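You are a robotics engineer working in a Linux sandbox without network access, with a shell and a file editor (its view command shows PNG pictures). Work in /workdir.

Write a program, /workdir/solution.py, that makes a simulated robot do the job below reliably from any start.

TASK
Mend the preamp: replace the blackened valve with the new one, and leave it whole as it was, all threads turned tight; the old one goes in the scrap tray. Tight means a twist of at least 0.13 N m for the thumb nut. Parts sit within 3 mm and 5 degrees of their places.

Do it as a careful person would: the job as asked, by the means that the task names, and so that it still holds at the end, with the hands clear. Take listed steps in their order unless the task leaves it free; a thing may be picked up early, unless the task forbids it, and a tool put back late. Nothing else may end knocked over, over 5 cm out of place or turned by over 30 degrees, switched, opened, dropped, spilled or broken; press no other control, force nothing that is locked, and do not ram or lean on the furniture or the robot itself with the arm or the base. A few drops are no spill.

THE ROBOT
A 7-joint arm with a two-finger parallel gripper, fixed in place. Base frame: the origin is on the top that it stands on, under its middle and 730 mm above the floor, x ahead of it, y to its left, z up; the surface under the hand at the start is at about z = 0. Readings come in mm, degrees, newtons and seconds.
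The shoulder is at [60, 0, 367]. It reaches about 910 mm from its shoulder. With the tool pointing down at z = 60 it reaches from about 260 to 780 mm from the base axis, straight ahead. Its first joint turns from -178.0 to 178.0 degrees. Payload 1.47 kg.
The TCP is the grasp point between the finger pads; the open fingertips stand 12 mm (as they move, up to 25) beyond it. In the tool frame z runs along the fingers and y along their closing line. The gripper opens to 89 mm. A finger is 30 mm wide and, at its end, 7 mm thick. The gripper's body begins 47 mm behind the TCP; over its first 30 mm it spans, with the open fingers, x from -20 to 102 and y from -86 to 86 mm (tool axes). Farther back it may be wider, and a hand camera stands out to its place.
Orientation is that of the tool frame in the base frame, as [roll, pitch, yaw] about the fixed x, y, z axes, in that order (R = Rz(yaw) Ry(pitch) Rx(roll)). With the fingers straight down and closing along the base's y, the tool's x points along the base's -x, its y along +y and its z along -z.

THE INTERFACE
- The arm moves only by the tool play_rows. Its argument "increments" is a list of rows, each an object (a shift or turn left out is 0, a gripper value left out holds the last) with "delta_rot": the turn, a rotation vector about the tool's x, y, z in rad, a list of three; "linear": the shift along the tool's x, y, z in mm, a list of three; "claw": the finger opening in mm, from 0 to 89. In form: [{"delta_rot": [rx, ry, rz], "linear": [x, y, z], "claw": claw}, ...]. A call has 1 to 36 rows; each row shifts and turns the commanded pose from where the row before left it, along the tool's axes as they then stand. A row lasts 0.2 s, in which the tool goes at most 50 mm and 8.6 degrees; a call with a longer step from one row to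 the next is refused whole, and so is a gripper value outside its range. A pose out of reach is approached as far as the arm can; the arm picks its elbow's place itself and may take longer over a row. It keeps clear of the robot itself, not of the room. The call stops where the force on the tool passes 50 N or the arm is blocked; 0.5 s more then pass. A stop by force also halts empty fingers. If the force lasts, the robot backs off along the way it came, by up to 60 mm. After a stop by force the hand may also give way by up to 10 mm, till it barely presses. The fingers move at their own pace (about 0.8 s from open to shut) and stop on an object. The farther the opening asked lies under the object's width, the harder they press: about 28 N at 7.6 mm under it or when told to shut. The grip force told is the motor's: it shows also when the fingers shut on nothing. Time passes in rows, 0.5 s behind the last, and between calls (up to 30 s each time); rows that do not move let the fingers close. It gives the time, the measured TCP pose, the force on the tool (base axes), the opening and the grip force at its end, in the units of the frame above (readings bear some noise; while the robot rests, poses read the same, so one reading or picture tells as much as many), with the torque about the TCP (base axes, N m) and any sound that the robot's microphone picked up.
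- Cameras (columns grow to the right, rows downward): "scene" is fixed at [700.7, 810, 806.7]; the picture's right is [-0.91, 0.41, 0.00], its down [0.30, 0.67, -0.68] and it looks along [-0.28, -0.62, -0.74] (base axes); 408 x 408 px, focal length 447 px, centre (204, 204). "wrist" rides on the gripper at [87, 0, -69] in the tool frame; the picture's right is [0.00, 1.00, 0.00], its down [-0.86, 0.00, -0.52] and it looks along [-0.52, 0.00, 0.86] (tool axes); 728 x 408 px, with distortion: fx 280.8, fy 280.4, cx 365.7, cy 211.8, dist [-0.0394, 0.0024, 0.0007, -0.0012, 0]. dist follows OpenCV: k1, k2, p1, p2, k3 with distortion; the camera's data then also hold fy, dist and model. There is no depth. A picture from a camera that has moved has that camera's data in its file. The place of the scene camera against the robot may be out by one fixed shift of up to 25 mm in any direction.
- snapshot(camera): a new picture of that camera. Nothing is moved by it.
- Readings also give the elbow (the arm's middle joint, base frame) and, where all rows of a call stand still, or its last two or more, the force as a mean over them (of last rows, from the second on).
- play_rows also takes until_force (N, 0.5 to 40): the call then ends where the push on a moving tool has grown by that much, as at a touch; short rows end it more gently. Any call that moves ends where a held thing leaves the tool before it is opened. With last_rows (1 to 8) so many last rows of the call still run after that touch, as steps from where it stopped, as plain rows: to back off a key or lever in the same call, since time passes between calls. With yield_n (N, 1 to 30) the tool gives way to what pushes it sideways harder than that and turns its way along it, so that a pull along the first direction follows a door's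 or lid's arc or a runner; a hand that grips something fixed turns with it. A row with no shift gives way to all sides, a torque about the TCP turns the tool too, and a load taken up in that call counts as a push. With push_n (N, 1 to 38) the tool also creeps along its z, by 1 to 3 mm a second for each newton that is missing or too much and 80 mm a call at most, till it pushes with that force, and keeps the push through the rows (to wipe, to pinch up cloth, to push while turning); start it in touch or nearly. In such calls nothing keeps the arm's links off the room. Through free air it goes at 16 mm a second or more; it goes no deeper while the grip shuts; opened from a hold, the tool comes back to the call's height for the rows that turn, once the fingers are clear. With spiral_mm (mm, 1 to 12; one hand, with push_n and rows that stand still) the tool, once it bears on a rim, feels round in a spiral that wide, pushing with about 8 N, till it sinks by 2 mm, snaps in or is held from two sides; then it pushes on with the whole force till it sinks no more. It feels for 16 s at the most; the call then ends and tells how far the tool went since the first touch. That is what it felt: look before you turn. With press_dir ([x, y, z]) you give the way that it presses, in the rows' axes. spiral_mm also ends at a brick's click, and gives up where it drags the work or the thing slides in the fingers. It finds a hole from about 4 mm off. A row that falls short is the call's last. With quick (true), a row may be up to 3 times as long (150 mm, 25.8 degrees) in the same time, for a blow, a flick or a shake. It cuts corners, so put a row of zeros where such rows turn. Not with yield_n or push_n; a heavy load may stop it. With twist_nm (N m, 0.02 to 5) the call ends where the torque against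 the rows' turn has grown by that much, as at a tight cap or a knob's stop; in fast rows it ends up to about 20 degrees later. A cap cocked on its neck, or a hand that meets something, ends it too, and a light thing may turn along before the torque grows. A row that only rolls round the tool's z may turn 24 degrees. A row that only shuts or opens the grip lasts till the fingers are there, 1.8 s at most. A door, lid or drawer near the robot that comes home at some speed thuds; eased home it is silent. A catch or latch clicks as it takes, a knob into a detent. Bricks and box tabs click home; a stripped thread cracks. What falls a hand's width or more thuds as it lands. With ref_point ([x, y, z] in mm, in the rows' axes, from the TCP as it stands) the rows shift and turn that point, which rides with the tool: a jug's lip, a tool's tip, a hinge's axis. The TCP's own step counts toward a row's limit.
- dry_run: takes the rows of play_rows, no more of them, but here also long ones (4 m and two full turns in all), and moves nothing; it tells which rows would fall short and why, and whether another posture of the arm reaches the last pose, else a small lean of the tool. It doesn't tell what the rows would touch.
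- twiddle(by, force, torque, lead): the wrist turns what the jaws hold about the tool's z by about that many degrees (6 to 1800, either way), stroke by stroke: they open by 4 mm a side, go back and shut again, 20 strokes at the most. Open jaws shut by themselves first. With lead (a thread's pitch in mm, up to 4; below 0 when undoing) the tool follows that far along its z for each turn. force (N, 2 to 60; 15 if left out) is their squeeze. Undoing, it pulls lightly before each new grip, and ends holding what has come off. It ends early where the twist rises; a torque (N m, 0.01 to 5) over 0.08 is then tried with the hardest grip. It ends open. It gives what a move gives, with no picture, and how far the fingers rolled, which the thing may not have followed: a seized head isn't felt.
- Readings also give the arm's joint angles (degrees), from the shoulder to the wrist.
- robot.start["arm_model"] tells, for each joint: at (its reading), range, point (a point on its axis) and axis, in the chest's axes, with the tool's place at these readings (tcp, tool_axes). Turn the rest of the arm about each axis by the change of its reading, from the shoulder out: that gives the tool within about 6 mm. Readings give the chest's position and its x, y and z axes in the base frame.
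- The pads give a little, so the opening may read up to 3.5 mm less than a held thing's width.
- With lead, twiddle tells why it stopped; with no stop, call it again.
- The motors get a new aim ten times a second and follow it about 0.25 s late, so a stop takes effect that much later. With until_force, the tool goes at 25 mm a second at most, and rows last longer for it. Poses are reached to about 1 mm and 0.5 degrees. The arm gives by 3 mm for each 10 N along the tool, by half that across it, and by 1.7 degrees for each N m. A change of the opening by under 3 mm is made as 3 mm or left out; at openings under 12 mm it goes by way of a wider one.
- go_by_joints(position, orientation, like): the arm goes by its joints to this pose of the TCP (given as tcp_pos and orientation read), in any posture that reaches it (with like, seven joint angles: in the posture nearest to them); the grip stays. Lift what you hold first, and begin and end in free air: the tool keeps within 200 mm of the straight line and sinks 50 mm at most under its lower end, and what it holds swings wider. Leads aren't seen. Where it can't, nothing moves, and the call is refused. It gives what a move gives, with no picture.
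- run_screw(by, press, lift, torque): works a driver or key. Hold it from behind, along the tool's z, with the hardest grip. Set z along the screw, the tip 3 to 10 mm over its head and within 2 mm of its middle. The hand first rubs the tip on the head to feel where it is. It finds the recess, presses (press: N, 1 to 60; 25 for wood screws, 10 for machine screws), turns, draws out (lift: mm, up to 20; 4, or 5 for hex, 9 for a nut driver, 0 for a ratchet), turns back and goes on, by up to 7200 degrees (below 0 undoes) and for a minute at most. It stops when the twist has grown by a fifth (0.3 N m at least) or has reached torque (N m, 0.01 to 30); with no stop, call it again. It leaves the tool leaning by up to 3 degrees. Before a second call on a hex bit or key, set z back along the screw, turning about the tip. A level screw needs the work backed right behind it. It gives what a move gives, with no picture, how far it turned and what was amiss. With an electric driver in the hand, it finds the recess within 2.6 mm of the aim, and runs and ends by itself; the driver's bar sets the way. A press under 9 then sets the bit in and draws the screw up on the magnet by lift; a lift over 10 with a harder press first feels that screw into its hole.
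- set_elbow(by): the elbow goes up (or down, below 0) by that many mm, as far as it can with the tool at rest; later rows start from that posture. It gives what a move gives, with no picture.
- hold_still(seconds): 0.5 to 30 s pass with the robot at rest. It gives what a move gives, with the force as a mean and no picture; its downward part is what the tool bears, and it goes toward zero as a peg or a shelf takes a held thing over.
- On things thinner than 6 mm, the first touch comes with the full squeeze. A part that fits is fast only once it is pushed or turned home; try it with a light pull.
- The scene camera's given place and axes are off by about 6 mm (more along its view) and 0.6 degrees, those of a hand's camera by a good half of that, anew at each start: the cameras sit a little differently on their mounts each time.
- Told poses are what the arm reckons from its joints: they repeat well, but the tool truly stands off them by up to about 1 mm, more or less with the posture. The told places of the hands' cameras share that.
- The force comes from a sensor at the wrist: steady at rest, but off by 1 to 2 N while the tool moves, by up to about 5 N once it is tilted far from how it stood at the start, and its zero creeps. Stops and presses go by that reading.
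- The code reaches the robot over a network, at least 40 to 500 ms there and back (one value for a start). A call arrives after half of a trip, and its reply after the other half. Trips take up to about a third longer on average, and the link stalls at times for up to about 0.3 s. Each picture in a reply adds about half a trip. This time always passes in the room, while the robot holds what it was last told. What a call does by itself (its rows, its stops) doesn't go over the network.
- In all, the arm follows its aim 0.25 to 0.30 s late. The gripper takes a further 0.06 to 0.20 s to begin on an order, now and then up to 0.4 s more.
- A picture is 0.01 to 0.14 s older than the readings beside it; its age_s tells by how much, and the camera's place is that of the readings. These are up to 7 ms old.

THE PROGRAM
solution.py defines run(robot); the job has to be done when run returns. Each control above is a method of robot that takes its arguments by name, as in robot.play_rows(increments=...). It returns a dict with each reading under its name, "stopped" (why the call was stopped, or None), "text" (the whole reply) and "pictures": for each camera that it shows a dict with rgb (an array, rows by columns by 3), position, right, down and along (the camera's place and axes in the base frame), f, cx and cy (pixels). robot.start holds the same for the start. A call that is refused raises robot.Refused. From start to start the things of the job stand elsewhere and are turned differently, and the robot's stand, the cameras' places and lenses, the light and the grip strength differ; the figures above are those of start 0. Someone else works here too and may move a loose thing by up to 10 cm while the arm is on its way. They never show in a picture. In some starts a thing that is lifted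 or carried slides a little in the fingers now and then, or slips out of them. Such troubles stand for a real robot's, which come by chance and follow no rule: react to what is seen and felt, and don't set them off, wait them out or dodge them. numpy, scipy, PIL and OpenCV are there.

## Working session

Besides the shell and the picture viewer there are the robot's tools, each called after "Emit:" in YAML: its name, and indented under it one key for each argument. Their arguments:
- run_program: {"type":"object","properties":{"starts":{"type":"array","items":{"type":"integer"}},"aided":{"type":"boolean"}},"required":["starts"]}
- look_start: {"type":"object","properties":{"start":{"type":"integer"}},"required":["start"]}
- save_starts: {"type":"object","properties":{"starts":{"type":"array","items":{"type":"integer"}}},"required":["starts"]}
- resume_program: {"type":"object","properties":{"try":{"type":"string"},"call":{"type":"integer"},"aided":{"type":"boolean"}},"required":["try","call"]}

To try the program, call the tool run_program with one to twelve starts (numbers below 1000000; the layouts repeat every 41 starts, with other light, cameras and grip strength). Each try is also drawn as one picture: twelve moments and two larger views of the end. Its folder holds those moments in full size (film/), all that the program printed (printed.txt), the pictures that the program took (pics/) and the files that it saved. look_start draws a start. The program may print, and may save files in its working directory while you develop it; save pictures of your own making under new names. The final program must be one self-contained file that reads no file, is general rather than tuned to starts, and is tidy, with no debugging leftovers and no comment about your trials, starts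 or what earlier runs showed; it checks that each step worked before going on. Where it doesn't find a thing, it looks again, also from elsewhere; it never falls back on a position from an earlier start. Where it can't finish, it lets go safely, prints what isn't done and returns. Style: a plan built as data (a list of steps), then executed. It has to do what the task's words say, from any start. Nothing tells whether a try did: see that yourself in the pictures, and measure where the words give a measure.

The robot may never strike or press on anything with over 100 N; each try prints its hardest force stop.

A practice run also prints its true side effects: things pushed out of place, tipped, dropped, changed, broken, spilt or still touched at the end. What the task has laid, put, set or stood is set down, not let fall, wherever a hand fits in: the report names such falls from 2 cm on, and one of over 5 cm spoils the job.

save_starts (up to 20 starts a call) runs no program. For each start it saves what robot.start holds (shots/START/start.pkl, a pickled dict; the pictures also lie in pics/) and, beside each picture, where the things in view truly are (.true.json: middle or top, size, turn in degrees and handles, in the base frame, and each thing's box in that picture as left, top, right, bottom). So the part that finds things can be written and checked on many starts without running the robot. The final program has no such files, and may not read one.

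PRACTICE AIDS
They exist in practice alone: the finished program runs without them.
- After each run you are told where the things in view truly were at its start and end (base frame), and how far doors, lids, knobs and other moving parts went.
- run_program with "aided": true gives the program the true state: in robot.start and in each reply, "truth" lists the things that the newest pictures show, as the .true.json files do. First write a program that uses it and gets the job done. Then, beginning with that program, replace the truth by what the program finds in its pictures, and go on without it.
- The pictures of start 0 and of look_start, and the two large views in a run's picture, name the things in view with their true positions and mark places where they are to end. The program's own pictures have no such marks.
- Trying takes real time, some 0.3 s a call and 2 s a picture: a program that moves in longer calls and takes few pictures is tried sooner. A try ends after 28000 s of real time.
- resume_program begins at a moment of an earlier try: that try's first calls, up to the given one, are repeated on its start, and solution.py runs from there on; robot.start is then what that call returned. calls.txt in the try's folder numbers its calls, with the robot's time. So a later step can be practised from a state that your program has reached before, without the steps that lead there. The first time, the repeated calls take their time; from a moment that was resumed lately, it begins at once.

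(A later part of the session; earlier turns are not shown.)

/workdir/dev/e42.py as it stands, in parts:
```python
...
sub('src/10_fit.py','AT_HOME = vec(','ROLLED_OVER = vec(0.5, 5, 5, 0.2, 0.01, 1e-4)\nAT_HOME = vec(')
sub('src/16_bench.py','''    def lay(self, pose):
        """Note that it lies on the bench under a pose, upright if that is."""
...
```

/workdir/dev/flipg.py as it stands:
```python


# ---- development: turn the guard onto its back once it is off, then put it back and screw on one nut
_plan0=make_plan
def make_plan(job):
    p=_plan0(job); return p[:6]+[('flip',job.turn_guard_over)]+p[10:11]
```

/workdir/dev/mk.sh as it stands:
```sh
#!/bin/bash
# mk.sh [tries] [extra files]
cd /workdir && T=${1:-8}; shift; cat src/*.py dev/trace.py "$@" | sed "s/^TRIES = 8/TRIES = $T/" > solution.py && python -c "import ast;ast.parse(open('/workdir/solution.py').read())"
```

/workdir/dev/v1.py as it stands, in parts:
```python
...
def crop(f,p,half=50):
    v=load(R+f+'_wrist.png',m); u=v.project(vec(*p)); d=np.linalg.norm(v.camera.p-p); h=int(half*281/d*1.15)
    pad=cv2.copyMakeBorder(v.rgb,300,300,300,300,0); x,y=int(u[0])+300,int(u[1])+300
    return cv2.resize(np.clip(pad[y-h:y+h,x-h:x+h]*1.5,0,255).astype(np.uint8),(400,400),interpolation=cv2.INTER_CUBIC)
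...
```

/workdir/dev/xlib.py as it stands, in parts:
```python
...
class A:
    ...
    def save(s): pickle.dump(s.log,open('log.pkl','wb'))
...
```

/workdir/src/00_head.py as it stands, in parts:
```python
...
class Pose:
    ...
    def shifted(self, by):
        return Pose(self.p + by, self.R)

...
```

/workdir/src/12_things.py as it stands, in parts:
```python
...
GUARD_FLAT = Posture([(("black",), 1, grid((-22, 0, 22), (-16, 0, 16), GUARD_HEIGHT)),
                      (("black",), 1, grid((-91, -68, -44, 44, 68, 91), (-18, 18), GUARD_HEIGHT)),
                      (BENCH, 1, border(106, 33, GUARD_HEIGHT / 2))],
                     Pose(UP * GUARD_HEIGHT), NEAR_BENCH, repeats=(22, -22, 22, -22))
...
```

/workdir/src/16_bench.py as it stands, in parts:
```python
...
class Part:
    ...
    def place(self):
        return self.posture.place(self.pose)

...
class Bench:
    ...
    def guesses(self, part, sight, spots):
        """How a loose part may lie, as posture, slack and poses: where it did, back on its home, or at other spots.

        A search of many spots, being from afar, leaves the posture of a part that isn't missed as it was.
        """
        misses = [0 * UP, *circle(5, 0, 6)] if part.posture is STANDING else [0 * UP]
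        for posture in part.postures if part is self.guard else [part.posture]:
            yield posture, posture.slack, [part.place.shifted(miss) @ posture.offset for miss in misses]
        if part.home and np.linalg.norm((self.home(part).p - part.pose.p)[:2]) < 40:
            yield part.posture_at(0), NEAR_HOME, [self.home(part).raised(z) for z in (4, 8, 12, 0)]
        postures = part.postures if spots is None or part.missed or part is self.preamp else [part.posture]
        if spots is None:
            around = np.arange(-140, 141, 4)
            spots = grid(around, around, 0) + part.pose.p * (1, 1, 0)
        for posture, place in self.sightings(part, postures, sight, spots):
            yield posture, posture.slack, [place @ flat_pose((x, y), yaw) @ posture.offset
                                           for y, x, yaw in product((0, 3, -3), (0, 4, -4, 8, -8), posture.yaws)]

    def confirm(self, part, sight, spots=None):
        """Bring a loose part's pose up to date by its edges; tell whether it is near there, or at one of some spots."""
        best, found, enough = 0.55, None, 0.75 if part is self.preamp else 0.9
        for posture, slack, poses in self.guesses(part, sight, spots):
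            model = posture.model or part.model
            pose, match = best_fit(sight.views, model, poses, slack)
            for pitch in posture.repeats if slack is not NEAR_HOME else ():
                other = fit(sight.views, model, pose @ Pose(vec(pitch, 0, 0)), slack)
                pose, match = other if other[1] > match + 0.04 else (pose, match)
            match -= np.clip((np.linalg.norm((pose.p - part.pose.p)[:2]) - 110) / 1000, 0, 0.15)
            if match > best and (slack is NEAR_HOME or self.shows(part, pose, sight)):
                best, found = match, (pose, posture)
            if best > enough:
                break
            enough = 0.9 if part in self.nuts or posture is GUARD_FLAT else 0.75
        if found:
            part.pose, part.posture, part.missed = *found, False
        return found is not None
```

Emit:
run_program:
  starts: [411,176,400]

```text
start 411: the program ran to its end; ended at 714 s after 394 calls; force stops 0; side effects: none; picture: runs/065_start411/film.png
truly, at the start (base frame, mm): valve preamp middle [451.0, 250.0, 58.0], turned -146.0 degrees; valve guard middle [441.0, 265.0, 100.0], turned -146.0 degrees; valve middle [466.0, 281.0, 61.0], turned -146.0 degrees; valve middle [572.0, 70.0, 15.0], turned -62.0 degrees; thumb nut middle [510.0, 310.0, 112.0], turned -146.0 degrees; thumb nut middle [373.0, 219.0, 112.0], turned -146.0 degrees; blackened valve middle [416.0, 248.0, 61.0], turned -146.0 degrees; scrap tray top [495.0, -35.0, 4.0], turned -135.0 degrees; scrap tray middle [495.0, -35.0, 13.0], turned -135.0 degrees; noise module middle [424.0, -109.0, 26.0], turned -138.0 degrees; preamp leaflet middle [719.0, -94.0, 133.0], turned -134.0 degrees; valve block middle [716.0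, 225.0, 10.0], turned -135.0 degrees
truly, at the end (base frame, mm): valve preamp middle [451.0, 250.0, 58.0], turned -146.0 degrees; valve guard middle [442.0, 266.0, 100.0], turned -147.0 degrees; valve middle [466.0, 281.0, 61.0], turned -146.0 degrees; valve middle [572.0, 70.0, 15.0], turned -62.0 degrees; thumb nut middle [611.0, 361.0, 7.0], turned 71.0 degrees; thumb nut middle [395.0, 343.0, 7.0], turned 25.0 degrees; blackened valve middle [416.0, 248.0, 61.0], turned -146.0 degrees; scrap tray top [495.0, -35.0, 4.0], turned -135.0 degrees; valve block middle [716.0, 225.0, 10.0], turned -135.0 degrees; scrap tray middle [495.0, -35.0, 13.0], turned -135.0 degrees; noise module middle [424.0, -109.0, 26.0], turned -138.0 degrees
Trying to put the guard back: the guard doesn't lie as it did.
Trying to put the guard back: the guard doesn't lie as it did.
Trying to put the guard back: the guard doesn't lie as it did.
Trying to put the guard back: the guard slipped out of the jaws.
The preamp is mended.

start 176: the program ran to its end; ended at 550 s after 297 calls; force stops 0; side effects: none; picture: runs/065_start176/film.png
truly, at the start (base frame, mm): valve preamp middle [559.0, 398.0, 58.0], turned 171.0 degrees; valve guard middle [562.0, 416.0, 100.0], turned 171.0 degrees; valve middle [592.0, 411.0, 61.0], turned 171.0 degrees; valve middle [705.0, 211.0, 15.0], turned 91.0 degrees; thumb nut middle [643.0, 403.0, 112.0], turned 171.0 degrees; thumb nut middle [481.0, 429.0, 112.0], turned 171.0 degrees; blackened valve middle [533.0, 421.0, 61.0], turned 171.0 degrees; scrap tray top [517.0, 161.0, 4.0], turned -135.0 degrees; scrap tray middle [517.0, 161.0, 13.0], turned -135.0 degrees
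truly, at the end (base frame, mm): 
Trying to put the guard back: the guard doesn't lie as it did.
Trying to put the guard back: the guard doesn't lie as it did.
Trying to put the guard back: the guard doesn't lie as it did.
Trying to put the guard back: the guard doesn't lie as it did.
Trying to put the guard back: the guard doesn't lie as it did.
Not done: put the guard back.

start 400: the program ran to its end; ended at 667 s after 381 calls; force stops 0; side effects: none; picture: runs/065_start400/film.png
truly, at the start (base frame, mm): valve preamp middle [600.0, -137.0, 58.0], turned 163.0 degrees; valve guard middle [605.0, -120.0, 100.0], turned 163.0 degrees; valve middle [634.0, -128.0, 61.0], turned 163.0 degrees; valve middle [600.0, -300.0, 15.0], turned -92.0 degrees; thumb nut middle [683.0, -143.0, 112.0], turned 163.0 degrees; thumb nut middle [526.0, -96.0, 112.0], turned 163.0 degrees; blackened valve middle [576.0, -111.0, 61.0], turned 163.0 degrees; scrap tray top [375.0, -325.0, 4.0], turned 180.0 degrees; scrap tray middle [375.0, -325.0, 13.0], turned 180.0 degrees; noise module middle [273.0, -327.0, 26.0], turned 177.0 degrees; preamp leaflet middle [494.0, -525.0, 133.0], turned 180.0 degrees
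truly, at the end (base frame, mm): valve preamp middle [600.0, -137.0, 58.0], turned 163.0 degrees; valve guard middle [606.0, -120.0, 100.0], turned 163.0 degrees; valve middle [634.0, -128.0, 61.0], turned 163.0 degrees; valve middle [600.0, -300.0, 15.0], turned -92.0 degrees; thumb nut middle [720.0, -36.0, 7.0], turned 8.0 degrees; thumb nut middle [450.0, -54.0, 7.0], turned 53.0 degrees; blackened valve middle [576.0, -111.0, 61.0], turned 163.0 degrees; scrap tray top [375.0, -325.0, 4.0], turned 180.0 degrees; valve block middle [715.0, -297.0, 10.0], turned 180.0 degrees; scrap tray middle [375.0, -325.0, 13.0], turned 180.0 degrees; noise module middle [273.0, -327.0, 26.0], turned 177.0 degrees; preamp leaflet middle [494.0, -525.0, 133.0], turned 180.0 degrees
Trying to flip: the guard slipped out of the jaws.
Trying to flip: the arm didn't get there: None.
Trying to put the guard back: the guard doesn't lie as it did.
The preamp is mended.
```

```bash
cd /workdir && f(){ sed -n '/^== flip/,$p' runs/$1/trace.txt | grep -v "search\|^$\|  fit " | sed -e 's/stopped in row \([0-9]*\): the force on the tool changed.*/touch@\1/' -e "s/{'until_force': \([0-9.]*\)}/uf\1/" -e 's/, /,/g' -e 's/  */ /g' | grep -v "view_from_above\|look$\|seen scrap\|thumb nut True\|valve True\|preamp True\|) 58 \|) 90 \|) 184 " | cut -c1-125; }; f 065_start176 | head -75
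```

```text
== flip 14
#169 297.30 travel<approach<pick_up [359.9,287.9,179.6] az 165.10 q7 -121 F [-0.2,-0.3,-0.5] Mz -0.01 gap 59.50 
#170 298.10 swing<travel<approach [360.2,288.2,179.8] az 165.20 q7 -121 F [0.0,0.0,0.0] Mz 0.00 gap 59.50 
#171 303.20 touch<touch<travel uf10 [360.1,288.3,71.0] az 165.20 q7 -120 F [0.1,-0.1,-0.1] Mz 0.00 gap 59.50 
 best(1) 214 match 0.96 moved [-0.12 0.03 0.42] [ 0. -0.01 0.05]
 seen guard True [359.87 288.17 10.52] 165.24 
#174 305.40 come_down<close_on<pick_up [360.2,287.7,58.9] az 165.10 q7 -119 F [0.1,0.1,-0.1] Mz -0.01 gap 59.50 
#175 307.90 touch<touch<come_down uf6 [360.3,288.1,25.8] az 165.20 q7 -119 F [0.0,0.0,0.0] Mz 0.00 gap 59.50 
#176 309.70 grip<shut_on<close_on [360.2,288.0,25.9] az 165.10 q7 -119 F [0.8,0.0,0.0] Mz 0.00 gap 43.90 
 hold [ 0.37 -0. 15.38] [180. 0.01 -0.14]
#177 311.00 pick_up<seize<fetch [359.7,287.9,35.4] az 165.20 q7 -119 F [0.0,-0.1,-1.0] Mz -0.01 gap 43.90 
#178 312.00 pick_up<seize<fetch [360.1,288.1,71.0] az 165.20 q7 -119 F [0.1,-0.2,-1.0] Mz -0.01 gap 43.90 
#179 314.60 travel<set_on_bench<put_aside [359.4,287.8,179.8] az 165.10 q7 -121 F [0.2,0.0,-1.2] Mz 0.00 gap 43.90 
#180 316.00 swing<travel<set_on_bench [359.7,287.3,179.8] az 135.00 q7 -91 F [-0.1,0.0,-1.1] Mz -0.01 gap 43.90 
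#181 321.10 touch<touch<travel uf10 [360.2,287.7,70.8] az 135.10 q7 -90 F [0.0,-0.2,-0.8] Mz 0.00 gap 43.90 
#184 324.80 touch<touch<set_down uf5 [360.4,287.2,34.0] az 135.10 q7 -90 F [0.3,-0.1,-0.8] Mz -0.01 gap 43.90 
#185 326.80 touch<touch<set_down uf3.0 [360.5,288.1,26.1] az 135.10 q7 -89 F [0.4,0.1,-0.8] Mz -0.01 gap 43.90 STOP touch@7
#186 327.60 release<set_down<set_on_bench [360.6,287.6,26.7] az 135.10 q7 -89 F [0.1,-0.1,-1.0] Mz -0.03 gap 43.90 
#187 328.90 grip<release<set_down [360.5,287.6,26.4] az 135.10 q7 -89 F [0.0,0.1,-0.1] Mz -0.03 gap 59.50 
#188 330.30 release<set_down<set_on_bench [359.8,287.0,71.5] az 135.10 q7 -89 F [0.1,0.0,-0.1] Mz -0.01 gap 59.50 
#189 331.70 travel<approach<pick_up [359.7,287.5,179.6] az 135.10 q7 -91 F [0.2,0.1,-0.3] Mz -0.01 gap 59.50 
#190 334.90 swing<swing<travel [291.5,325.8,151.8] az 45.10 q7 30 F [0.2,-0.1,-0.1] Mz -0.02 gap 59.50 
#191 338.10 swing<swing<travel [265.0,382.9,179.7] az -44.80 q7 151 F [0.1,-0.3,0.1] Mz 0.01 gap 59.50 
#192 344.20 touch<touch<travel uf10 [264.9,381.8,47.7] az -44.60 q7 158 F [-0.1,-0.3,0.2] Mz 0.03 gap 59.50 
 best(1) 214 match 0.99 moved [-0.35 -0.59 -0.22] [ 0. 0.04 -0.09]
 seen guard True [359.99 287.27 9.88] 135.15 
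#195 346.40 come_down<close_on<pick_up [272.3,374.9,42.2] az -44.70 q7 158 F [0.0,-0.3,0.2] Mz 0.03 gap 59.50 
#196 348.90 touch<touch<come_down uf6 [293.6,353.0,26.7] az -44.60 q7 160 F [0.0,-0.2,0.3] Mz 0.02 gap 59.50 
#197 350.80 grip<shut_on<close_on [293.2,353.3,26.8] az -44.60 q7 160 F [0.0,-0.3,0.4] Mz 0.02 gap 43.90 
 hold [29.16 -0. 90.87] [179.97 61.96 179.97]
#198 352.10 pick_up<fetch<turn_guard_over [292.7,353.7,36.6] az -44.50 q7 159 F [0.1,-0.3,-1.0] Mz 0.01 gap 43.90 
#199 353.10 pick_up<fetch<turn_guard_over [264.7,381.5,47.7] az -44.40 q7 158 F [0.1,-0.4,-0.8] Mz 0.03 gap 43.90 
#200 356.00 turn_guard_over [264.9,381.2,229.4] az -44.30 q7 147 F [0.1,-0.5,-1.0] Mz 0.01 gap 43.90 
#201 REFUSED it found no way there; nothing moved {'position': [567.0,280.0,230.0],'like': [40.0,19.0,0.0,122.0,-90.0,42.0,-5
 FAILED the robot refused: it found no way there; nothing moved
#202 363.50 swing<travel<turn_guard_over [567.0,278.5,230.1] az 165.10 q7 -50 F [0.3,0.0,-0.7] Mz -0.02 gap 43.90 
#203 371.50 turn_guard_over [386.9,328.5,85.8] az 164.80 q7 -59 F [-0.6,0.0,0.9] Mz -0.02 gap 43.90 
#204 373.50 turn_guard_over [375.5,331.5,38.4] az 165.10 q7 -93 F [-0.4,0.3,0.8] Mz 0.02 gap 43.90 
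#205 374.60 touch<touch<set_down uf5 [375.3,330.9,32.5] az 165.10 q7 -92 F [-0.4,0.4,1.2] Mz 0.01 gap 43.90 
#206 376.70 touch<touch<set_down uf3.0 [376.3,331.4,24.0] az 165.00 q7 -92 F [-0.3,0.0,1.1] Mz -0.03 gap 43.90 STOP touch@7
#207 377.60 release<set_down<turn_guard_over [374.8,330.4,23.9] az 165.00 q7 -91 F [0.3,0.2,0.4] Mz 0.04 gap 43.90 
#208 378.80 grip<release<set_down [374.8,330.4,23.8] az 165.00 q7 -91 F [0.0,0.2,0.0] Mz -0.01 gap 59.50 
#209 380.30 release<set_down<turn_guard_over [374.9,330.5,69.3] az 165.00 q7 -96 F [0.0,0.3,0.1] Mz -0.01 gap 59.50 
== put the guard back 18
#210 381.70 travel<approach<pick_up [375.6,331.0,180.4] az 165.00 q7 -108 F [0.2,0.3,0.5] Mz -0.02 gap 59.50 
#211 383.30 swing<travel<approach [467.9,305.5,180.5] az 165.20 q7 -128 F [-0.1,0.1,-0.1] Mz -0.01 gap 59.50 
#212 388.40 touch<touch<travel uf10 [468.0,305.5,70.3] az 165.20 q7 -127 F [0.0,0.2,0.2] Mz -0.02 gap 59.50 
 best(1) 214 match 0.07 moved [-1.31 0.26 0.13] [-0. 0. 0.51]
 best(1) 214 match 0.07 moved [0.69 1.05 0.06] [-0. 0.01 -0.57]
 best(45) 214 match 0.45 moved [ 0.97 4.01 -0.07] [ 0.06 -0.02 0.84]
 best(45) 214 match 0.57 moved [ 2.08 3.81 -0.39] [ 0.06 -0.05 1. ]
 best(45) 214 match 0.28 moved [ 7.25 -5.81 -1.63] [-0. 0.01 -6.65]
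 best(45) 214 match 0.45 moved [ 8.37 -1.91 -0.76] [ 0. 0.01 -4.91]
 best(45) 214 match 0.28 moved [ 3.45 -2.08 1.02] [0. 0.01 1.08]
 best(45) 214 match 0.37 moved [ 3.34 -2.27 -0.38] [0. 0.01 8.07]
 best(45) 214 match 0.23 moved [6.59 4.24 0.53] [ 0.02 0.01 -9.37]
 best(45) 214 match 0.22 moved [ 6.31 5.26 -0.45] [-0. -0. 0.75]
 seen guard True [404.61 290.94 9.55] 165.95 
 FAILED the guard doesn't lie as it did
#215 394.50 grip<get_clear<recover [467.9,305.5,70.4] az 165.20 q7 -127 F [0.0,0.3,0.2] Mz 0.00 gap 73.60 
#216 397.10 touch<touch<get_clear uf15 [467.2,305.1,115.6] az 165.20 q7 -127 F [-0.1,0.3,0.1] Mz -0.02 gap 73.60 
#217 399.00 survey<recover [467.1,305.1,329.5] az 165.20 q7 -128 F [-0.1,0.3,-0.3] Mz -0.01 gap 0.00 
 best(1) 214 match 0.72 moved [ 0.8 -0.45 -3.66] [-0.01 0.03 0.08]
 seen guard True [383.66 295.98 3.88] 165.97 
 best(1) 100 match 0.75 moved [ 0.15 -4.52 0.03] [2.08 0.27 0. ]
 best(45) 100 match 0.78 moved [-1.75 0.13 0.01] [ 2.36 0.3 -0.16]
#230 420.50 swing<travel<approach [383.5,295.9,180.0] az -14.10 q7 57 F [0.3,0.1,0.4] Mz -0.01 gap 0.00 
#231 422.20 grip<travel<approach [383.8,295.8,180.2] az -14.10 q7 57 F [0.0,0.2,0.2] Mz -0.01 gap 60.00 
#232 427.30 touch<touch<travel uf10 [383.7,295.5,70.3] az -14.10 q7 57 F [0.0,0.3,0.2] Mz 0.00 gap 60.00 
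 best(1) 214 match 0.55 moved [ 0.13 0.23 -0.76] [-0. 0.07 -0. ]
 best(1) 214 match 0.77 moved [ 0.2 0.22 -0.53] [-0.03 -0.04 0.01]
 best(45) 214 match 0.43 moved [ 3.73 2.92 -0.99] [ 0. 0.09 -0.68]
 seen guard True [383.88 296.2 9.57] 165.98 
 FAILED the guard doesn't lie as it did
#235 430.80 grip<get_clear<recover [383.7,295.6,70.5] az -14.10 q7 57 F [-0.1,0.3,0.3] Mz -0.01 gap 74.00 
```

```bash
cd /workdir && W=130 dev/ctx 065 400 'FAILED the guard slipped' 8 0; echo; W=170 dev/ctx 065 400 "FAILED the arm didn't" 5 0; echo; W=130 dev/ctx 065 411 'FAILED the guard slipped' 8 0
```

```text
 seen guard True [594.48 -0.08 10.69] 165.23 
#174 292.00 come_down<close_on<pick_up [594.2,0.2,59.1] az -15.00 q7 16 F [-0.4,0.4,0.3] Mz 0.00 gap 59.60 
#175 294.40 touch<touch<come_down uf6 [594.2,-0.3,26.1] az -15.00 q7 16 F [-0.2,0.4,0.4] Mz 0.00 gap 59.60 
#176 296.20 grip<shut_on<close_on [594.3,-0.3,26.3] az -15.00 q7 16 F [-0.1,0.3,0.3] Mz 0.01 gap 44.00 
 hold [ 0.09 0. 15.61] [180. 0.12 179.77]
#177 297.40 pick_up<seize<fetch [593.9,-0.1,36.1] az -15.00 q7 16 F [-0.1,0.4,-0.7] Mz 0.00 gap 44.00 
#178 298.40 pick_up<seize<fetch [594.1,0.3,71.2] az -15.00 q7 16 F [0.0,0.5,0.4] Mz 0.00 gap 20.70 STOP stopped in row 1: the held
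 FAILED the arm was stopped on its way: stopped in row 1: the held thing left the tool
 FAILED the guard slipped out of the jaws

#225 382.60 turn_guard_over [346.1,-27.5,204.8] az -59.60 q7 144 F [-0.3,-0.1,-0.2] Mz 0.02 gap 44.00 
#226 384.70 travel<turn_guard_over [346.2,-27.2,331.6] az -59.70 q7 106 F [0.0,0.1,-0.2] Mz -0.02 gap 44.00 
#227 REFUSED it found no way there; nothing moved {'position': [202.0,-65.0,183.0],'like': [71.0,22.0,-69.0,148.0,-1.0,81.0,72.0],'orientation': [121.0,-6.0,-76.0]} from 
 FAILED the robot refused: it found no way there; nothing moved
#228 385.90 swing<swing<travel [340.5,-42.0,285.6] az -56.70 q7 112 F [0.0,-0.2,-0.3] Mz 0.02 gap 44.00 
 FAILED the arm didn't get there: None

#349 642.50 come_down<close_on<pick_up [535.5,399.1,59.2] az 119.60 q7 -78 F [0.6,-0.8,0.1] Mz 0.00 gap 59.60 
#350 644.90 touch<touch<come_down uf6 [536.1,399.6,25.8] az 119.60 q7 -78 F [0.3,-1.2,0.3] Mz 0.00 gap 59.60 
#351 646.70 grip<shut_on<close_on [536.3,399.7,26.1] az 119.50 q7 -78 F [0.6,-1.1,0.2] Mz -0.01 gap 44.00 
 hold [-44.95 -0. 15.3 ] [180. 0.03 -0.2 ]
#352 648.10 pick_up<seize<fetch [535.6,399.3,36.1] az 119.60 q7 -78 F [0.2,-0.8,-0.9] Mz -0.01 gap 44.00 
#353 649.80 pick_up<seize<fetch [535.3,398.5,70.1] az 119.60 q7 -79 F [0.2,-0.8,-0.8] Mz 0.00 gap 44.00 
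#354 652.20 travel<set_on_bench<put_aside [534.3,398.7,177.6] az 119.60 q7 -78 F [0.1,-1.2,0.0] Mz -0.01 gap 0.00 STOP stopped in 
 FAILED the arm was stopped on its way: stopped in row 3: the held thing left the tool
 FAILED the guard slipped out of the jaws
```

```bash
cd /workdir && ls runs/065_start176/film runs/065_start411/film | tr '\n' ' '; for r in 065_start411 065_start400; do echo; echo $r; grep -n "turn_guard_over\|seen guard" runs/$r/trace.txt | sed -e 's/stopped in row \([0-9]*\): the force on the tool changed.*/touch@\1/' -e "s/{'until_force': \([0-9.]*\)}/uf\1/" -e 's/, /,/g' -e 's/  */ /g' | grep -v "pick_up<\|grip<rel" | cut -d: -f2- | cut -c1-125; done
```

```text
runs/065_start176/film: 00_0s.png 01_28s.png 02_62s.png 03_86s.png 04_111s.png 05_144s.png 06_191s.png 07_240s.png 08_303s.png 09_377s.png 10_468s.png 11_550s.png  runs/065_start411/film: 00_0s.png 01_27s.png 02_65s.png 03_91s.png 04_116s.png 05_167s.png 06_210s.png 07_296s.png 08_379s.png 09_476s.png 10_657s.png 11_714s.png 
065_start411
 seen guard True [467.85 106.2 10.32] -135.03 
 seen guard True [521.8 414.15 11.01] -179.88 
#201 346.50 turn_guard_over [391.8,413.4,230.0] az 0.30 q7 133 F [0.2,-0.1,-0.7] Mz 0.00 gap 44.00 
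#202 348.10 travel<turn_guard_over [391.8,413.6,389.9] az 0.30 q7 108 F [0.3,0.5,-1.0] Mz -0.06 gap 44.00 
#206 367.20 turn_guard_over [617.5,251.5,85.6] az -59.90 q7 53 F [0.3,-0.1,-0.8] Mz 0.02 gap 44.00 
#207 369.30 turn_guard_over [624.9,240.2,38.1] az -60.10 q7 66 F [0.6,-0.5,0.1] Mz -0.02 gap 44.00 
#210 372.90 release<set_down<turn_guard_over [624.5,241.2,24.7] az -60.10 q7 66 F [0.5,-0.2,0.0] Mz 0.01 gap 44.00 
#212 375.20 release<set_down<turn_guard_over [623.8,240.2,70.7] az -60.10 q7 67 F [0.2,-0.1,-0.5] Mz 0.00 gap 59.60 
 seen guard True [582.79 310.66 6.64] -60.21 
 seen guard True [579.77 317.75 4.75] -60.63 
 seen guard True [579.28 319.19 10.02] -60.22 
 seen guard True [579.46 320.21 9.41] -60.49 
 seen guard True [578.17 318.74 3.31] -60.27 
 seen guard True [579.74 320.38 9.36] -60.43 
 seen guard True [579.25 319.35 10.28] -60.27 
 seen guard True [517.24 400.55 9.77] 135.09 
 seen guard True [522.82 397.35 8.86] 134.79 
 seen guard True [522.1 395.57 9.99] 134.95 
 seen guard True [503.19 413.93 10.54] 179.90 
#334 609.90 turn_guard_over<fit_guard [372.9,413.4,229.6] az 0.20 q7 134 F [0.7,-0.5,-0.7] Mz 0.04 gap 44.00 
#336 615.50 swing<travel<turn_guard_over [608.7,271.2,230.1] az 119.60 q7 -53 F [0.4,-0.9,-0.9] Mz 0.00 gap 44.00 
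#337 623.40 turn_guard_over<fit_guard [515.4,433.3,85.9] az 120.00 q7 -49 F [0.0,-0.5,1.1] Mz 0.04 gap 44.00 
#338 625.40 turn_guard_over<fit_guard [510.3,443.2,38.3] az 119.80 q7 -58 F [0.5,-0.6,1.1] Mz 0.01 gap 44.00 
#341 629.10 release<set_down<turn_guard_over [509.6,443.1,24.1] az 119.80 q7 -58 F [0.0,-0.9,-0.9] Mz 0.00 gap 44.00 
#343 631.60 release<set_down<turn_guard_over [510.3,442.7,69.5] az 119.80 q7 -58 F [0.7,-0.9,-0.1] Mz 0.00 gap 59.60 
 seen guard True [557.97 360.28 10.88] 119.70 
 seen guard True [551.92 379.01 10.08] 125.53 
 seen guard True [551.1 377.66 10.52] 125.58 

065_start400
 seen guard True [594.48 -0.08 10.69] 165.23 
 seen guard True [595.75 0.7 9.32] 165.98 
 seen guard True [596.62 1.17 10.74] 166.09 
 seen guard True [ 414.39 -143.1 9.68] 120.29 
#225 382.60 turn_guard_over [346.1,-27.5,204.8] az -59.60 q7 144 F [-0.3,-0.1,-0.2] Mz 0.02 gap 44.00 
#226 384.70 travel<turn_guard_over [346.2,-27.2,331.6] az -59.70 q7 106 F [0.0,0.1,-0.2] Mz -0.02 gap 44.00 
 seen guard True [394.67 -55.19 9.49] 75.00 
 seen guard True [396.39 -54.93 9.99] 75.08 
#263 447.90 turn_guard_over [431.0,74.4,230.0] az -105.10 q7 153 F [0.1,0.3,-0.1] Mz -0.02 gap 44.00 
#264 449.30 travel<turn_guard_over [430.5,74.1,309.9] az -105.20 q7 148 F [-0.2,0.3,-0.6] Mz 0.02 gap 44.00 
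#268 464.90 turn_guard_over [399.4,-188.8,85.9] az -75.10 q7 20 F [-0.3,0.4,1.0] Mz -0.03 gap 44.00 
#269 466.90 turn_guard_over [402.6,-200.8,38.0] az -75.10 q7 29 F [-0.1,0.4,1.5] Mz -0.04 gap 44.00 
#272 470.50 release<set_down<turn_guard_over [402.7,-200.4,24.5] az -75.10 q7 28 F [0.3,0.3,0.7] Mz -0.01 gap 44.00 
#274 472.90 release<set_down<turn_guard_over [402.6,-200.4,70.2] az -75.10 q7 32 F [0.0,0.5,0.5] Mz -0.01 gap 59.60 
 seen guard True [ 380.19 -115.88 10.13] -74.76 
 seen guard True [ 379.73 -117.42 8.85] -74.87 
 seen guard True [ 380.02 -116.87 10.09] -74.70 
 seen guard True [378.95 -72.77 10.48] 74.84 
#325 569.20 turn_guard_over<fit_guard [413.0,52.7,230.4] az -105.30 q7 152 F [-0.2,0.4,-0.2] Mz 0.01 gap 44.00 
#326 570.30 travel<turn_guard_over<fit_guard [412.6,52.7,310.6] az -105.30 q7 147 F [-0.3,0.7,-0.5] Mz 0.04 gap 44.00 
#330 585.90 turn_guard_over<fit_guard [399.4,-189.1,86.2] az -75.00 q7 20 F [0.6,0.5,1.6] Mz -0.04 gap 44.00 
#331 587.90 turn_guard_over<fit_guard [402.7,-200.5,38.6] az -75.10 q7 28 F [0.0,-0.1,1.8] Mz 0.02 gap 44.00 
#334 591.60 release<set_down<turn_guard_over [402.9,-200.6,25.4] az -75.10 q7 28 F [-0.2,0.7,0.0] Mz 0.00 gap 44.00 
#336 594.20 release<set_down<turn_guard_over [402.2,-199.7,69.7] az -75.10 q7 31 F [-0.1,0.5,0.6] Mz 0.00 gap 59.60 
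 seen guard True [ 377.83 -107.65 10.27] -74.84 
 seen guard True [ 413.87 -143.43 9.98] 120.27 
```

```bash
cd /workdir && python3 - <<'E'
from PIL import Image
import glob,os
ims=[Image.open('runs/065_start176/film/09_377s.png').convert('RGB'),Image.open('runs/065_start411/film/08_379s.png').convert('RGB')]
fs=sorted(glob.glob('runs/065_start176/pics/*wrist.png'),key=lambda f:int(os.path.basename(f).split('_')[0]))
ns=[int(os.path.basename(f).split('_')[0]) for f in fs]; print(ns,[i.size for i in ims])
f=[f for f,n in zip(fs,ns) if n>222][0]; print(f)
ims.append(Image.open(f).convert('RGB'))
ims[0]=ims[0].crop((150,150,408,400)).resize((620,600),Image.LANCZOS)
W=sum(i.width for i in (ims[0],ims[2])); o=Image.new('RGB',(W,600)); o.paste(ims[0],(0,0)); o.paste(ims[2],(620,0)); o.save('pics/mont.png')
E
```

```text
[0, 5, 8, 12, 15, 20, 25, 29, 34, 40, 103, 114, 172, 184, 195, 206, 217, 229, 251, 258, 261, 264, 267, 273, 279, 282, 286, 289, 295, 301, 304, 307, 310, 316, 322, 325, 328, 332, 337] [(640, 400), (640, 400)]
runs/065_start176/pics/229_wrist.png
```

View /workdir/pics/mont.png

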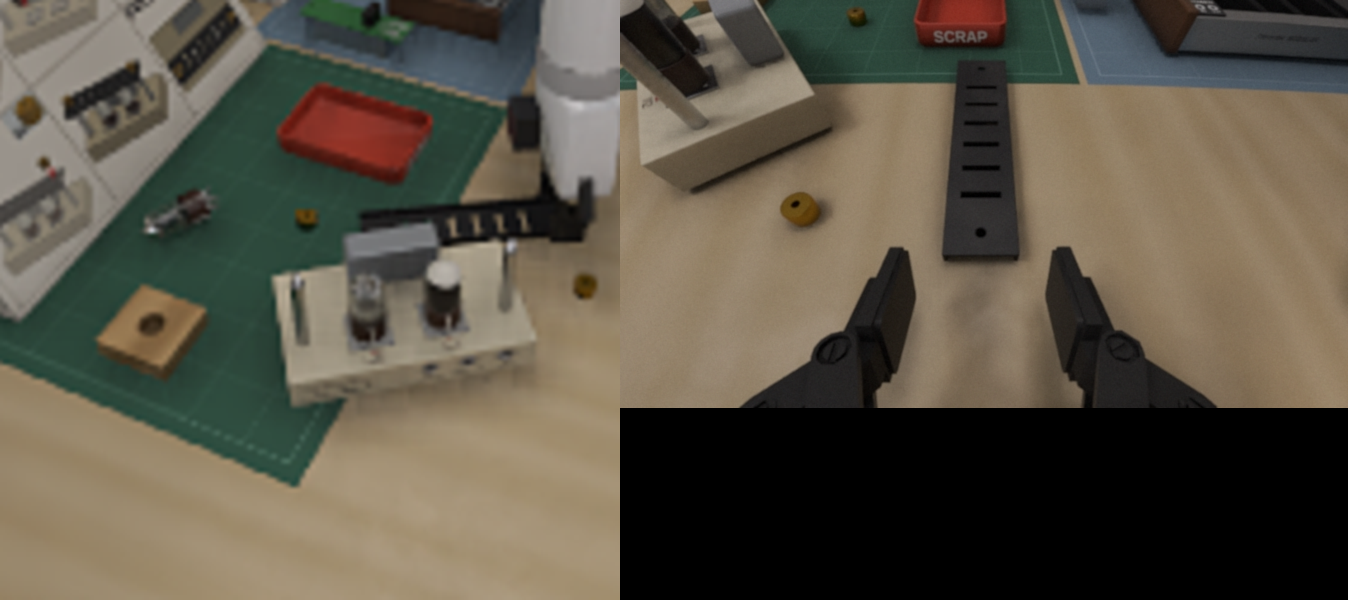

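```bash
cd /workdir && python3 - <<'E'
import sys; sys.path.insert(0,'dev'); from sub import sub
sub('src/16_bench.py','''        for posture in part.postures if part is self.guard else [part.posture]:
            yield posture, posture.slack, [part.place.shifted(miss) @ posture.offset for miss in misses]
''','''        postures = part.postures if spots is None or part.missed or part is self.preamp else [part.posture]
        for posture in [part.posture] + [face for face in postures if part is self.guard and face is not part.posture]:
            yield posture, posture.slack, [part.place.shifted(miss) @ posture.offset for miss in misses]
''','''        postures = part.postures if spots is None or part.missed or part is self.preamp else [part.posture]
        if spots is None:
''','''        if spots is None:
''','enough = 0.9 if part in self.nuts or posture is GUARD_FLAT else 0.75','enough = 0.9 if part in (self.guard, *self.nuts) else 0.75')
E
sed -n '/def guesses/,$p' src/16_bench.py; dev/mk.sh 6 dev/flipg.py && awk 'length>120' src/*.py | wc -l
```

```text
    def guesses(self, part, sight, spots):
        """How a loose part may lie, as posture, slack and poses: where it did, back on its home, or at other spots.

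        A search of many spots, being from afar, leaves the posture of a part that isn't missed as it was.
        """
        misses = [0 * UP, *circle(5, 0, 6)] if part.posture is STANDING else [0 * UP]
        postures = part.postures if spots is None or part.missed or part is self.preamp else [part.posture]
        for posture in [part.posture] + [face for face in postures if part is self.guard and face is not part.posture]:
            yield posture, posture.slack, [part.place.shifted(miss) @ posture.offset for miss in misses]
        if part.home and np.linalg.norm((self.home(part).p - part.pose.p)[:2]) < 40:
            yield part.posture_at(0), NEAR_HOME, [self.home(part).raised(z) for z in (4, 8, 12, 0)]
        if spots is None:
            around = np.arange(-140, 141, 4)
            spots = grid(around, around, 0) + part.pose.p * (1, 1, 0)
        for posture, place in self.sightings(part, postures, sight, spots):
            yield posture, posture.slack, [place @ flat_pose((x, y), yaw) @ posture.offset
                                           for y, x, yaw in product((0, 3, -3), (0, 4, -4, 8, -8), posture.yaws)]

    def confirm(self, part, sight, spots=None):
        """Bring a loose part's pose up to date by its edges; tell whether it is near there, or at one of some spots."""
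        best, found, enough = 0.55, None, 0.75 if part is self.preamp else 0.9
        for posture, slack, poses in self.guesses(part, sight, spots):
            model = posture.model or part.model
            pose, match = best_fit(sight.views, model, poses, slack)
            for pitch in posture.repeats if slack is not NEAR_HOME else ():
                other = fit(sight.views, model, pose @ Pose(vec(pitch, 0, 0)), slack)
                pose, match = other if other[1] > match + 0.04 else (pose, match)
            match -= np.clip((np.linalg.norm((pose.p - part.pose.p)[:2]) - 110) / 1000, 0, 0.15)
            if match > best and (slack is NEAR_HOME or self.shows(part, pose, sight)):
                best, found = match, (pose, posture)
            if best > enough:
                break
            enough = 0.9 if part in (self.guard, *self.nuts) else 0.75
        if found:
            part.pose, part.posture, part.missed = *found, False
        return found is not None


0
```

Emit:
run_program:
  starts: [176,411,405,409,414,417,420,425]

```text
start 176: the program ran to its end; ended at 433 s after 236 calls; force stops 0; side effects: none; picture: runs/066_start176/film.png
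truly, at the start (base frame, mm): valve preamp middle [559.0, 398.0, 58.0], turned 171.0 degrees; valve guard middle [562.0, 416.0, 100.0], turned 171.0 degrees; valve middle [592.0, 411.0, 61.0], turned 171.0 degrees; valve middle [705.0, 211.0, 15.0], turned 91.0 degrees; thumb nut middle [643.0, 403.0, 112.0], turned 171.0 degrees; thumb nut middle [481.0, 429.0, 112.0], turned 171.0 degrees; blackened valve middle [533.0, 421.0, 61.0], turned 171.0 degrees; scrap tray top [517.0, 161.0, 4.0], turned -135.0 degrees; scrap tray middle [517.0, 161.0, 13.0], turned -135.0 degrees
truly, at the end (base frame, mm): valve preamp middle [559.0, 398.0, 58.0], turned 171.0 degrees; valve guard middle [563.0, 416.0, 108.0], turned 170.0 degrees; valve middle [592.0, 411.0, 61.0], turned 171.0 degrees; valve middle [705.0, 211.0, 15.0], turned 91.0 degrees; thumb nut middle [540.0, 288.0, 7.0], turned 118.0 degrees; thumb nut middle [396.0, 414.0, 7.0], turned 20.0 degrees; blackened valve middle [533.0, 421.0, 61.0], turned 171.0 degrees; scrap tray top [517.0, 161.0, 4.0], turned -135.0 degrees; valve block middle [751.0, 331.0, 10.0], turned -135.0 degrees; scrap tray middle [517.0, 161.0, 13.0], turned -135.0 degrees; preamp leaflet middle [774.0, 58.0, 133.0], turned -134.0 degrees
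The preamp is mended.

start 411: the program ran to its end; ended at 767 s after 393 calls; force stops 0; side effects: none; picture: runs/066_start411/film.png
truly, at the start (base frame, mm): valve preamp middle [451.0, 250.0, 58.0], turned -146.0 degrees; valve guard middle [441.0, 265.0, 100.0], turned -146.0 degrees; valve middle [466.0, 281.0, 61.0], turned -146.0 degrees; valve middle [572.0, 70.0, 15.0], turned -62.0 degrees; thumb nut middle [510.0, 310.0, 112.0], turned -146.0 degrees; thumb nut middle [373.0, 219.0, 112.0], turned -146.0 degrees; blackened valve middle [416.0, 248.0, 61.0], turned -146.0 degrees; scrap tray top [495.0, -35.0, 4.0], turned -135.0 degrees; scrap tray middle [495.0, -35.0, 13.0], turned -135.0 degrees; noise module middle [424.0, -109.0, 26.0], turned -138.0 degrees; preamp leaflet middle [719.0, -94.0, 133.0], turned -134.0 degrees; valve block middle [716.0, 225.0, 10.0], turned -135.0 degrees
truly, at the end (base frame, mm): valve preamp middle [451.0, 250.0, 58.0], turned -146.0 degrees; valve guard middle [442.0, 265.0, 100.0], turned -146.0 degrees; valve middle [466.0, 281.0, 61.0], turned -146.0 degrees; valve middle [572.0, 70.0, 15.0], turned -62.0 degrees; thumb nut middle [612.0, 361.0, 7.0], turned 40.0 degrees; thumb nut middle [412.0, 361.0, 7.0], turned 40.0 degrees; blackened valve middle [416.0, 248.0, 61.0], turned -146.0 degrees; scrap tray top [495.0, -35.0, 4.0], turned -135.0 degrees; valve block middle [716.0, 225.0, 10.0], turned -135.0 degrees; scrap tray middle [495.0, -35.0, 13.0], turned -135.0 degrees; noise module middle [424.0, -109.0, 26.0], turned -138.0 degrees
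Trying to put the guard back: the guard slipped out of the jaws.
Trying to put the guard back: the guard doesn't lie as it did.
Trying to put the guard back: the guard doesn't lie as it did.
Trying to put the guard back: the guard doesn't lie as it did.
The preamp is mended.

start 405: the program ran to its end; ended at 485 s after 276 calls; force stops 0; side effects: none; picture: runs/066_start405/film.png
truly, at the start (base frame, mm): valve preamp middle [586.0, 369.0, 58.0], turned 149.0 degrees; valve guard middle [595.0, 385.0, 100.0], turned 149.0 degrees; valve middle [621.0, 370.0, 61.0], turned 149.0 degrees; valve middle [784.0, 297.0, 14.0], turned -141.0 degrees; thumb nut middle [666.0, 343.0, 112.0], turned 149.0 degrees; thumb nut middle [525.0, 427.0, 112.0], turned 149.0 degrees; blackened valve middle [569.0, 400.0, 61.0], turned 149.0 degrees; scrap tray top [566.0, 106.0, 4.0], turned -135.0 degrees; modular synth leaflet middle [476.0, -278.0, 133.0], turned -135.0 degrees; modular synth case middle [316.0, -33.0, 22.0], turned -135.0 degrees; noise module middle [495.0, 33.0, 26.0], turned -138.0 degrees; scrap tray middle [566.0, 106.0, 13.0], turned -135.0 degrees; screw block middle [210.0, -245.0, 8.0], turned -135.0 degrees
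truly, at the end (base frame, mm): valve preamp middle [586.0, 369.0, 58.0], turned 149.0 degrees; valve guard middle [596.0, 385.0, 100.0], turned -30.0 degrees; valve middle [621.0, 370.0, 61.0], turned 149.0 degrees; valve middle [784.0, 297.0, 14.0], turned -141.0 degrees; thumb nut middle [683.0, 180.0, 7.0], turned 10.0 degrees; thumb nut middle [449.0, 468.0, 7.0], turned -34.0 degrees; blackened valve middle [569.0, 400.0, 61.0], turned 149.0 degrees; scrap tray top [566.0, 106.0, 4.0], turned -135.0 degrees; valve block middle [806.0, 354.0, 10.0], turned -130.0 degrees; scrap tray middle [566.0, 106.0, 13.0], turned -135.0 degrees; preamp leaflet middle [791.0, 55.0, 133.0], turned -138.0 degrees; noise module middle [495.0, 33.0, 26.0], turned -138.0 degrees
Trying to take off the left thumb nut: the left thumb nut slipped out of the jaws.
Trying to take off the right thumb nut: the right thumb nut slipped out of the jaws.
Trying to put the guard back: the guard doesn't lie as it did.
The preamp is mended.

start 409: the program ran to its end; ended at 465 s after 262 calls; force stops 0; side effects: none; picture: runs/066_start409/film.png
truly, at the start (base frame, mm): valve preamp middle [636.0, 150.0, 58.0], turned -138.0 degrees; valve guard middle [624.0, 164.0, 100.0], turned -138.0 degrees; valve middle [647.0, 184.0, 61.0], turned -138.0 degrees; valve middle [431.0, 109.0, 15.0], turned -53.0 degrees; thumb nut middle [685.0, 218.0, 112.0], turned -138.0 degrees; thumb nut middle [563.0, 109.0, 112.0], turned -138.0 degrees; blackened valve middle [602.0, 143.0, 61.0], turned -138.0 degrees; scrap tray top [495.0, 36.0, 4.0], turned -135.0 degrees
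truly, at the end (base frame, mm): valve preamp middle [636.0, 150.0, 58.0], turned -138.0 degrees; valve guard middle [624.0, 164.0, 100.0], turned -138.0 degrees; valve middle [647.0, 184.0, 61.0], turned -138.0 degrees; valve middle [431.0, 109.0, 15.0], turned -53.0 degrees; thumb nut middle [613.0, 306.0, 7.0], turned 94.0 degrees; thumb nut middle [522.0, 271.0, 7.0], turned 119.0 degrees; blackened valve middle [602.0, 144.0, 61.0], turned -138.0 degrees; scrap tray top [495.0, 36.0, 4.0], turned -135.0 degrees; preamp leaflet middle [739.0, -11.0, 133.0], turned -134.0 degrees; valve block middle [715.0, 296.0, 10.0], turned -135.0 degrees; scrap tray middle [495.0, 36.0, 13.0], turned -135.0 degrees; noise module middle [424.0, -38.0, 26.0], turned -138.0 degrees
Trying to put the guard back: the guard doesn't lie as it did.
The preamp is mended.

start 414: the program ran to its end; ended at 678 s after 389 calls; force stops 0; side effects: none; picture: runs/066_start414/film.png
truly, at the start (base frame, mm): valve preamp middle [637.0, 146.0, 58.0], turned -136.0 degrees; valve guard middle [625.0, 159.0, 100.0], turned -136.0 degrees; valve middle [646.0, 180.0, 61.0], turned -136.0 degrees; valve middle [785.0, 377.0, 15.0], turned 101.0 degrees; thumb nut middle [684.0, 216.0, 112.0], turned -136.0 degrees; thumb nut middle [566.0, 103.0, 112.0], turned -136.0 degrees; blackened valve middle [603.0, 139.0, 61.0], turned -136.0 degrees; scrap tray top [430.0, 122.0, 4.0], turned 41.0 degrees; modular synth leaflet middle [406.0, -349.0, 133.0], turned -135.0 degrees; noise module middle [424.0, -38.0, 26.0], turned -138.0 degrees; modular synth case middle [245.0, -104.0, 22.0], turned -135.0 degrees; preamp leaflet middle [734.0, -7.0, 133.0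], turned -134.0 degrees; screw block middle [139.0, -316.0, 8.0], turned -135.0 degrees
truly, at the end (base frame, mm): valve preamp middle [637.0, 147.0, 58.0], turned -136.0 degrees; valve guard middle [625.0, 160.0, 100.0], turned -136.0 degrees; valve middle [646.0, 180.0, 61.0], turned -136.0 degrees; valve middle [785.0, 377.0, 15.0], turned 101.0 degrees; thumb nut middle [612.0, 306.0, 7.0], turned 79.0 degrees; thumb nut middle [522.0, 198.0, 7.0], turned 61.0 degrees; blackened valve middle [603.0, 139.0, 61.0], turned -136.0 degrees; scrap tray top [430.0, 122.0, 4.0], turned 41.0 degrees; preamp leaflet middle [734.0, -7.0, 133.0], turned -134.0 degrees; valve block middle [715.0, 296.0, 10.0], turned -135.0 degrees; scrap tray middle [430.0, 122.0, 13.0], turned 41.0 degrees; noise module middle [424.0, -38.0, 26.0], turned -138.0 degrees
Trying to put the guard back: the guard doesn't lie as it did.
Trying to put the guard back: the guard doesn't lie as it did.
Trying to put the guard back: the guard doesn't lie as it did.
Trying to put the guard back: the guard slipped out of the jaws.
Trying to put the guard back: the guard doesn't lie as it did.
The preamp is mended.

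start 417: the program ran to its end; ended at 648 s after 329 calls; force stops 0; side effects: none; picture: runs/066_start417/film.png
truly, at the start (base frame, mm): valve preamp middle [364.0, 92.0, 58.0], turned -115.0 degrees; valve guard middle [348.0, 99.0, 100.0], turned -115.0 degrees; valve middle [361.0, 127.0, 61.0], turned -115.0 degrees; valve middle [508.0, 270.0, 15.0], turned 103.0 degrees; thumb nut middle [383.0, 174.0, 112.0], turned -115.0 degrees; thumb nut middle [314.0, 25.0, 112.0], turned -115.0 degrees; blackened valve middle [335.0, 72.0, 61.0], turned -115.0 degrees; scrap tray top [495.0, -35.0, 4.0], turned -135.0 degrees; modular synth leaflet middle [406.0, -420.0, 133.0], turned -135.0 degrees; noise module middle [424.0, -109.0, 26.0], turned -138.0 degrees; modular synth case middle [245.0, -175.0, 22.0], turned -135.0 degrees; scrap tray middle [495.0, -35.0, 13.0], turned -135.0 degrees
truly, at the end (base frame, mm): valve preamp middle [364.0, 92.0, 58.0], turned -115.0 degrees; valve guard middle [349.0, 100.0, 100.0], turned -115.0 degrees; valve middle [361.0, 127.0, 61.0], turned -115.0 degrees; valve middle [508.0, 270.0, 15.0], turned 103.0 degrees; thumb nut middle [341.0, 288.0, 7.0], turned 105.0 degrees; thumb nut middle [540.0, 72.0, 7.0], turned 100.0 degrees; blackened valve middle [335.0, 72.0, 61.0], turned -115.0 degrees; scrap tray top [495.0, -35.0, 4.0], turned -135.0 degrees; scrap tray middle [495.0, -35.0, 13.0], turned -135.0 degrees; noise module middle [424.0, -109.0, 26.0], turned -138.0 degrees; modular synth case middle [245.0, -175.0, 22.0], turned -135.0 degrees; preamp leaflet middle [720.0, -82.0, 133.0], turned -135.0 degrees; valve block middle [716.0, 225.0, 10.0], turned -135.0 degrees
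Trying to put the guard back: the guard doesn't lie as it did.
Trying to put the guard back: the jaws missed the guard.
The preamp is mended.

start 420: the program ran to its end; ended at 643 s after 367 calls; force stops 0; side effects: none; picture: runs/066_start420/film.png
truly, at the start (base frame, mm): valve preamp middle [129.0, 612.0, 58.0], turned -82.0 degrees; valve guard middle [111.0, 609.0, 100.0], turned -82.0 degrees; valve middle [107.0, 639.0, 61.0], turned -82.0 degrees; valve middle [282.0, 747.0, 15.0], turned -141.0 degrees; thumb nut middle [99.0, 690.0, 112.0], turned -82.0 degrees; thumb nut middle [123.0, 528.0, 112.0], turned -82.0 degrees; blackened valve middle [115.0, 579.0, 61.0], turned -82.0 degrees; scrap tray top [206.0, 401.0, 4.0], turned -45.0 degrees; scrap tray middle [206.0, 401.0, 13.0], turned -45.0 degrees; noise module middle [377.0, 223.0, 26.0], turned -93.0 degrees
truly, at the end (base frame, mm): valve preamp middle [129.0, 612.0, 58.0], turned -82.0 degrees; valve guard middle [111.0, 610.0, 100.0], turned -82.0 degrees; valve middle [107.0, 639.0, 61.0], turned -82.0 degrees; valve middle [282.0, 747.0, 15.0], turned -141.0 degrees; thumb nut middle [18.0, 649.0, 7.0], turned 98.0 degrees; thumb nut middle [72.0, 433.0, 7.0], turned 152.0 degrees; blackened valve middle [115.0, 579.0, 61.0], turned -82.0 degrees; scrap tray top [206.0, 401.0, 4.0], turned -45.0 degrees; scrap tray middle [206.0, 401.0, 13.0], turned -45.0 degrees; valve block middle [347.0, 665.0, 10.0], turned -90.0 degrees; preamp leaflet middle [530.0, 484.0, 133.0], turned -93.0 degrees
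Trying to flip: the guard slipped out of the jaws.
Trying to flip: the arm was stopped on its way: stopped in row 2: the arm was blocked (arm near the robot's body); the commanded pose is now the measured one.
Trying to flip: the guard slipped out of the jaws.
The preamp is mended.

start 425: the program ran to its end; ended at 777 s after 373 calls; force stops 0; side effects: none; picture: runs/066_start425/film.png
truly, at the start (base frame, mm): valve preamp middle [524.0, 371.0, 58.0], turned -155.0 degrees; valve guard middle [516.0, 388.0, 100.0], turned -155.0 degrees; valve middle [543.0, 401.0, 61.0], turned -155.0 degrees; valve middle [649.0, 501.0, 15.0], turned 130.0 degrees; thumb nut middle [590.0, 423.0, 112.0], turned -155.0 degrees; thumb nut middle [442.0, 352.0, 112.0], turned -155.0 degrees; blackened valve middle [489.0, 375.0, 61.0], turned -155.0 degrees; scrap tray top [690.0, 252.0, 4.0], turned -137.0 degrees
truly, at the end (base frame, mm): valve preamp middle [524.0, 372.0, 58.0], turned -155.0 degrees; valve guard middle [576.0, 180.0, 5.0], turned 135.0 degrees; valve middle [543.0, 401.0, 61.0], turned -155.0 degrees; valve middle [649.0, 501.0, 15.0], turned 130.0 degrees; thumb nut middle [486.0, 504.0, 7.0], turned 44.0 degrees; thumb nut middle [359.0, 378.0, 7.0], turned 57.0 degrees; blackened valve middle [489.0, 375.0, 61.0], turned -155.0 degrees; scrap tray top [690.0, 252.0, 4.0], turned -137.0 degrees; noise module middle [530.0, 68.0, 26.0], turned -138.0 degrees; scrap tray middle [690.0, 252.0, 13.0], turned -137.0 degrees; preamp leaflet middle [855.0, 130.0, 133.0], turned -131.0 degrees; modular synth case middle [351.0, 2.0, 22.0], turned -135.0 degrees
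Trying to flip: there is no room to set the guard down.
Trying to flip: there is no room to set the guard down.
Trying to flip: there is no room to set the guard down.
Trying to flip: there is no room to set the guard down.
Trying to flip: there is no room to set the guard down.
Trying to flip: there is no room to set the guard down.
Not done: flip; put the guard back.
```

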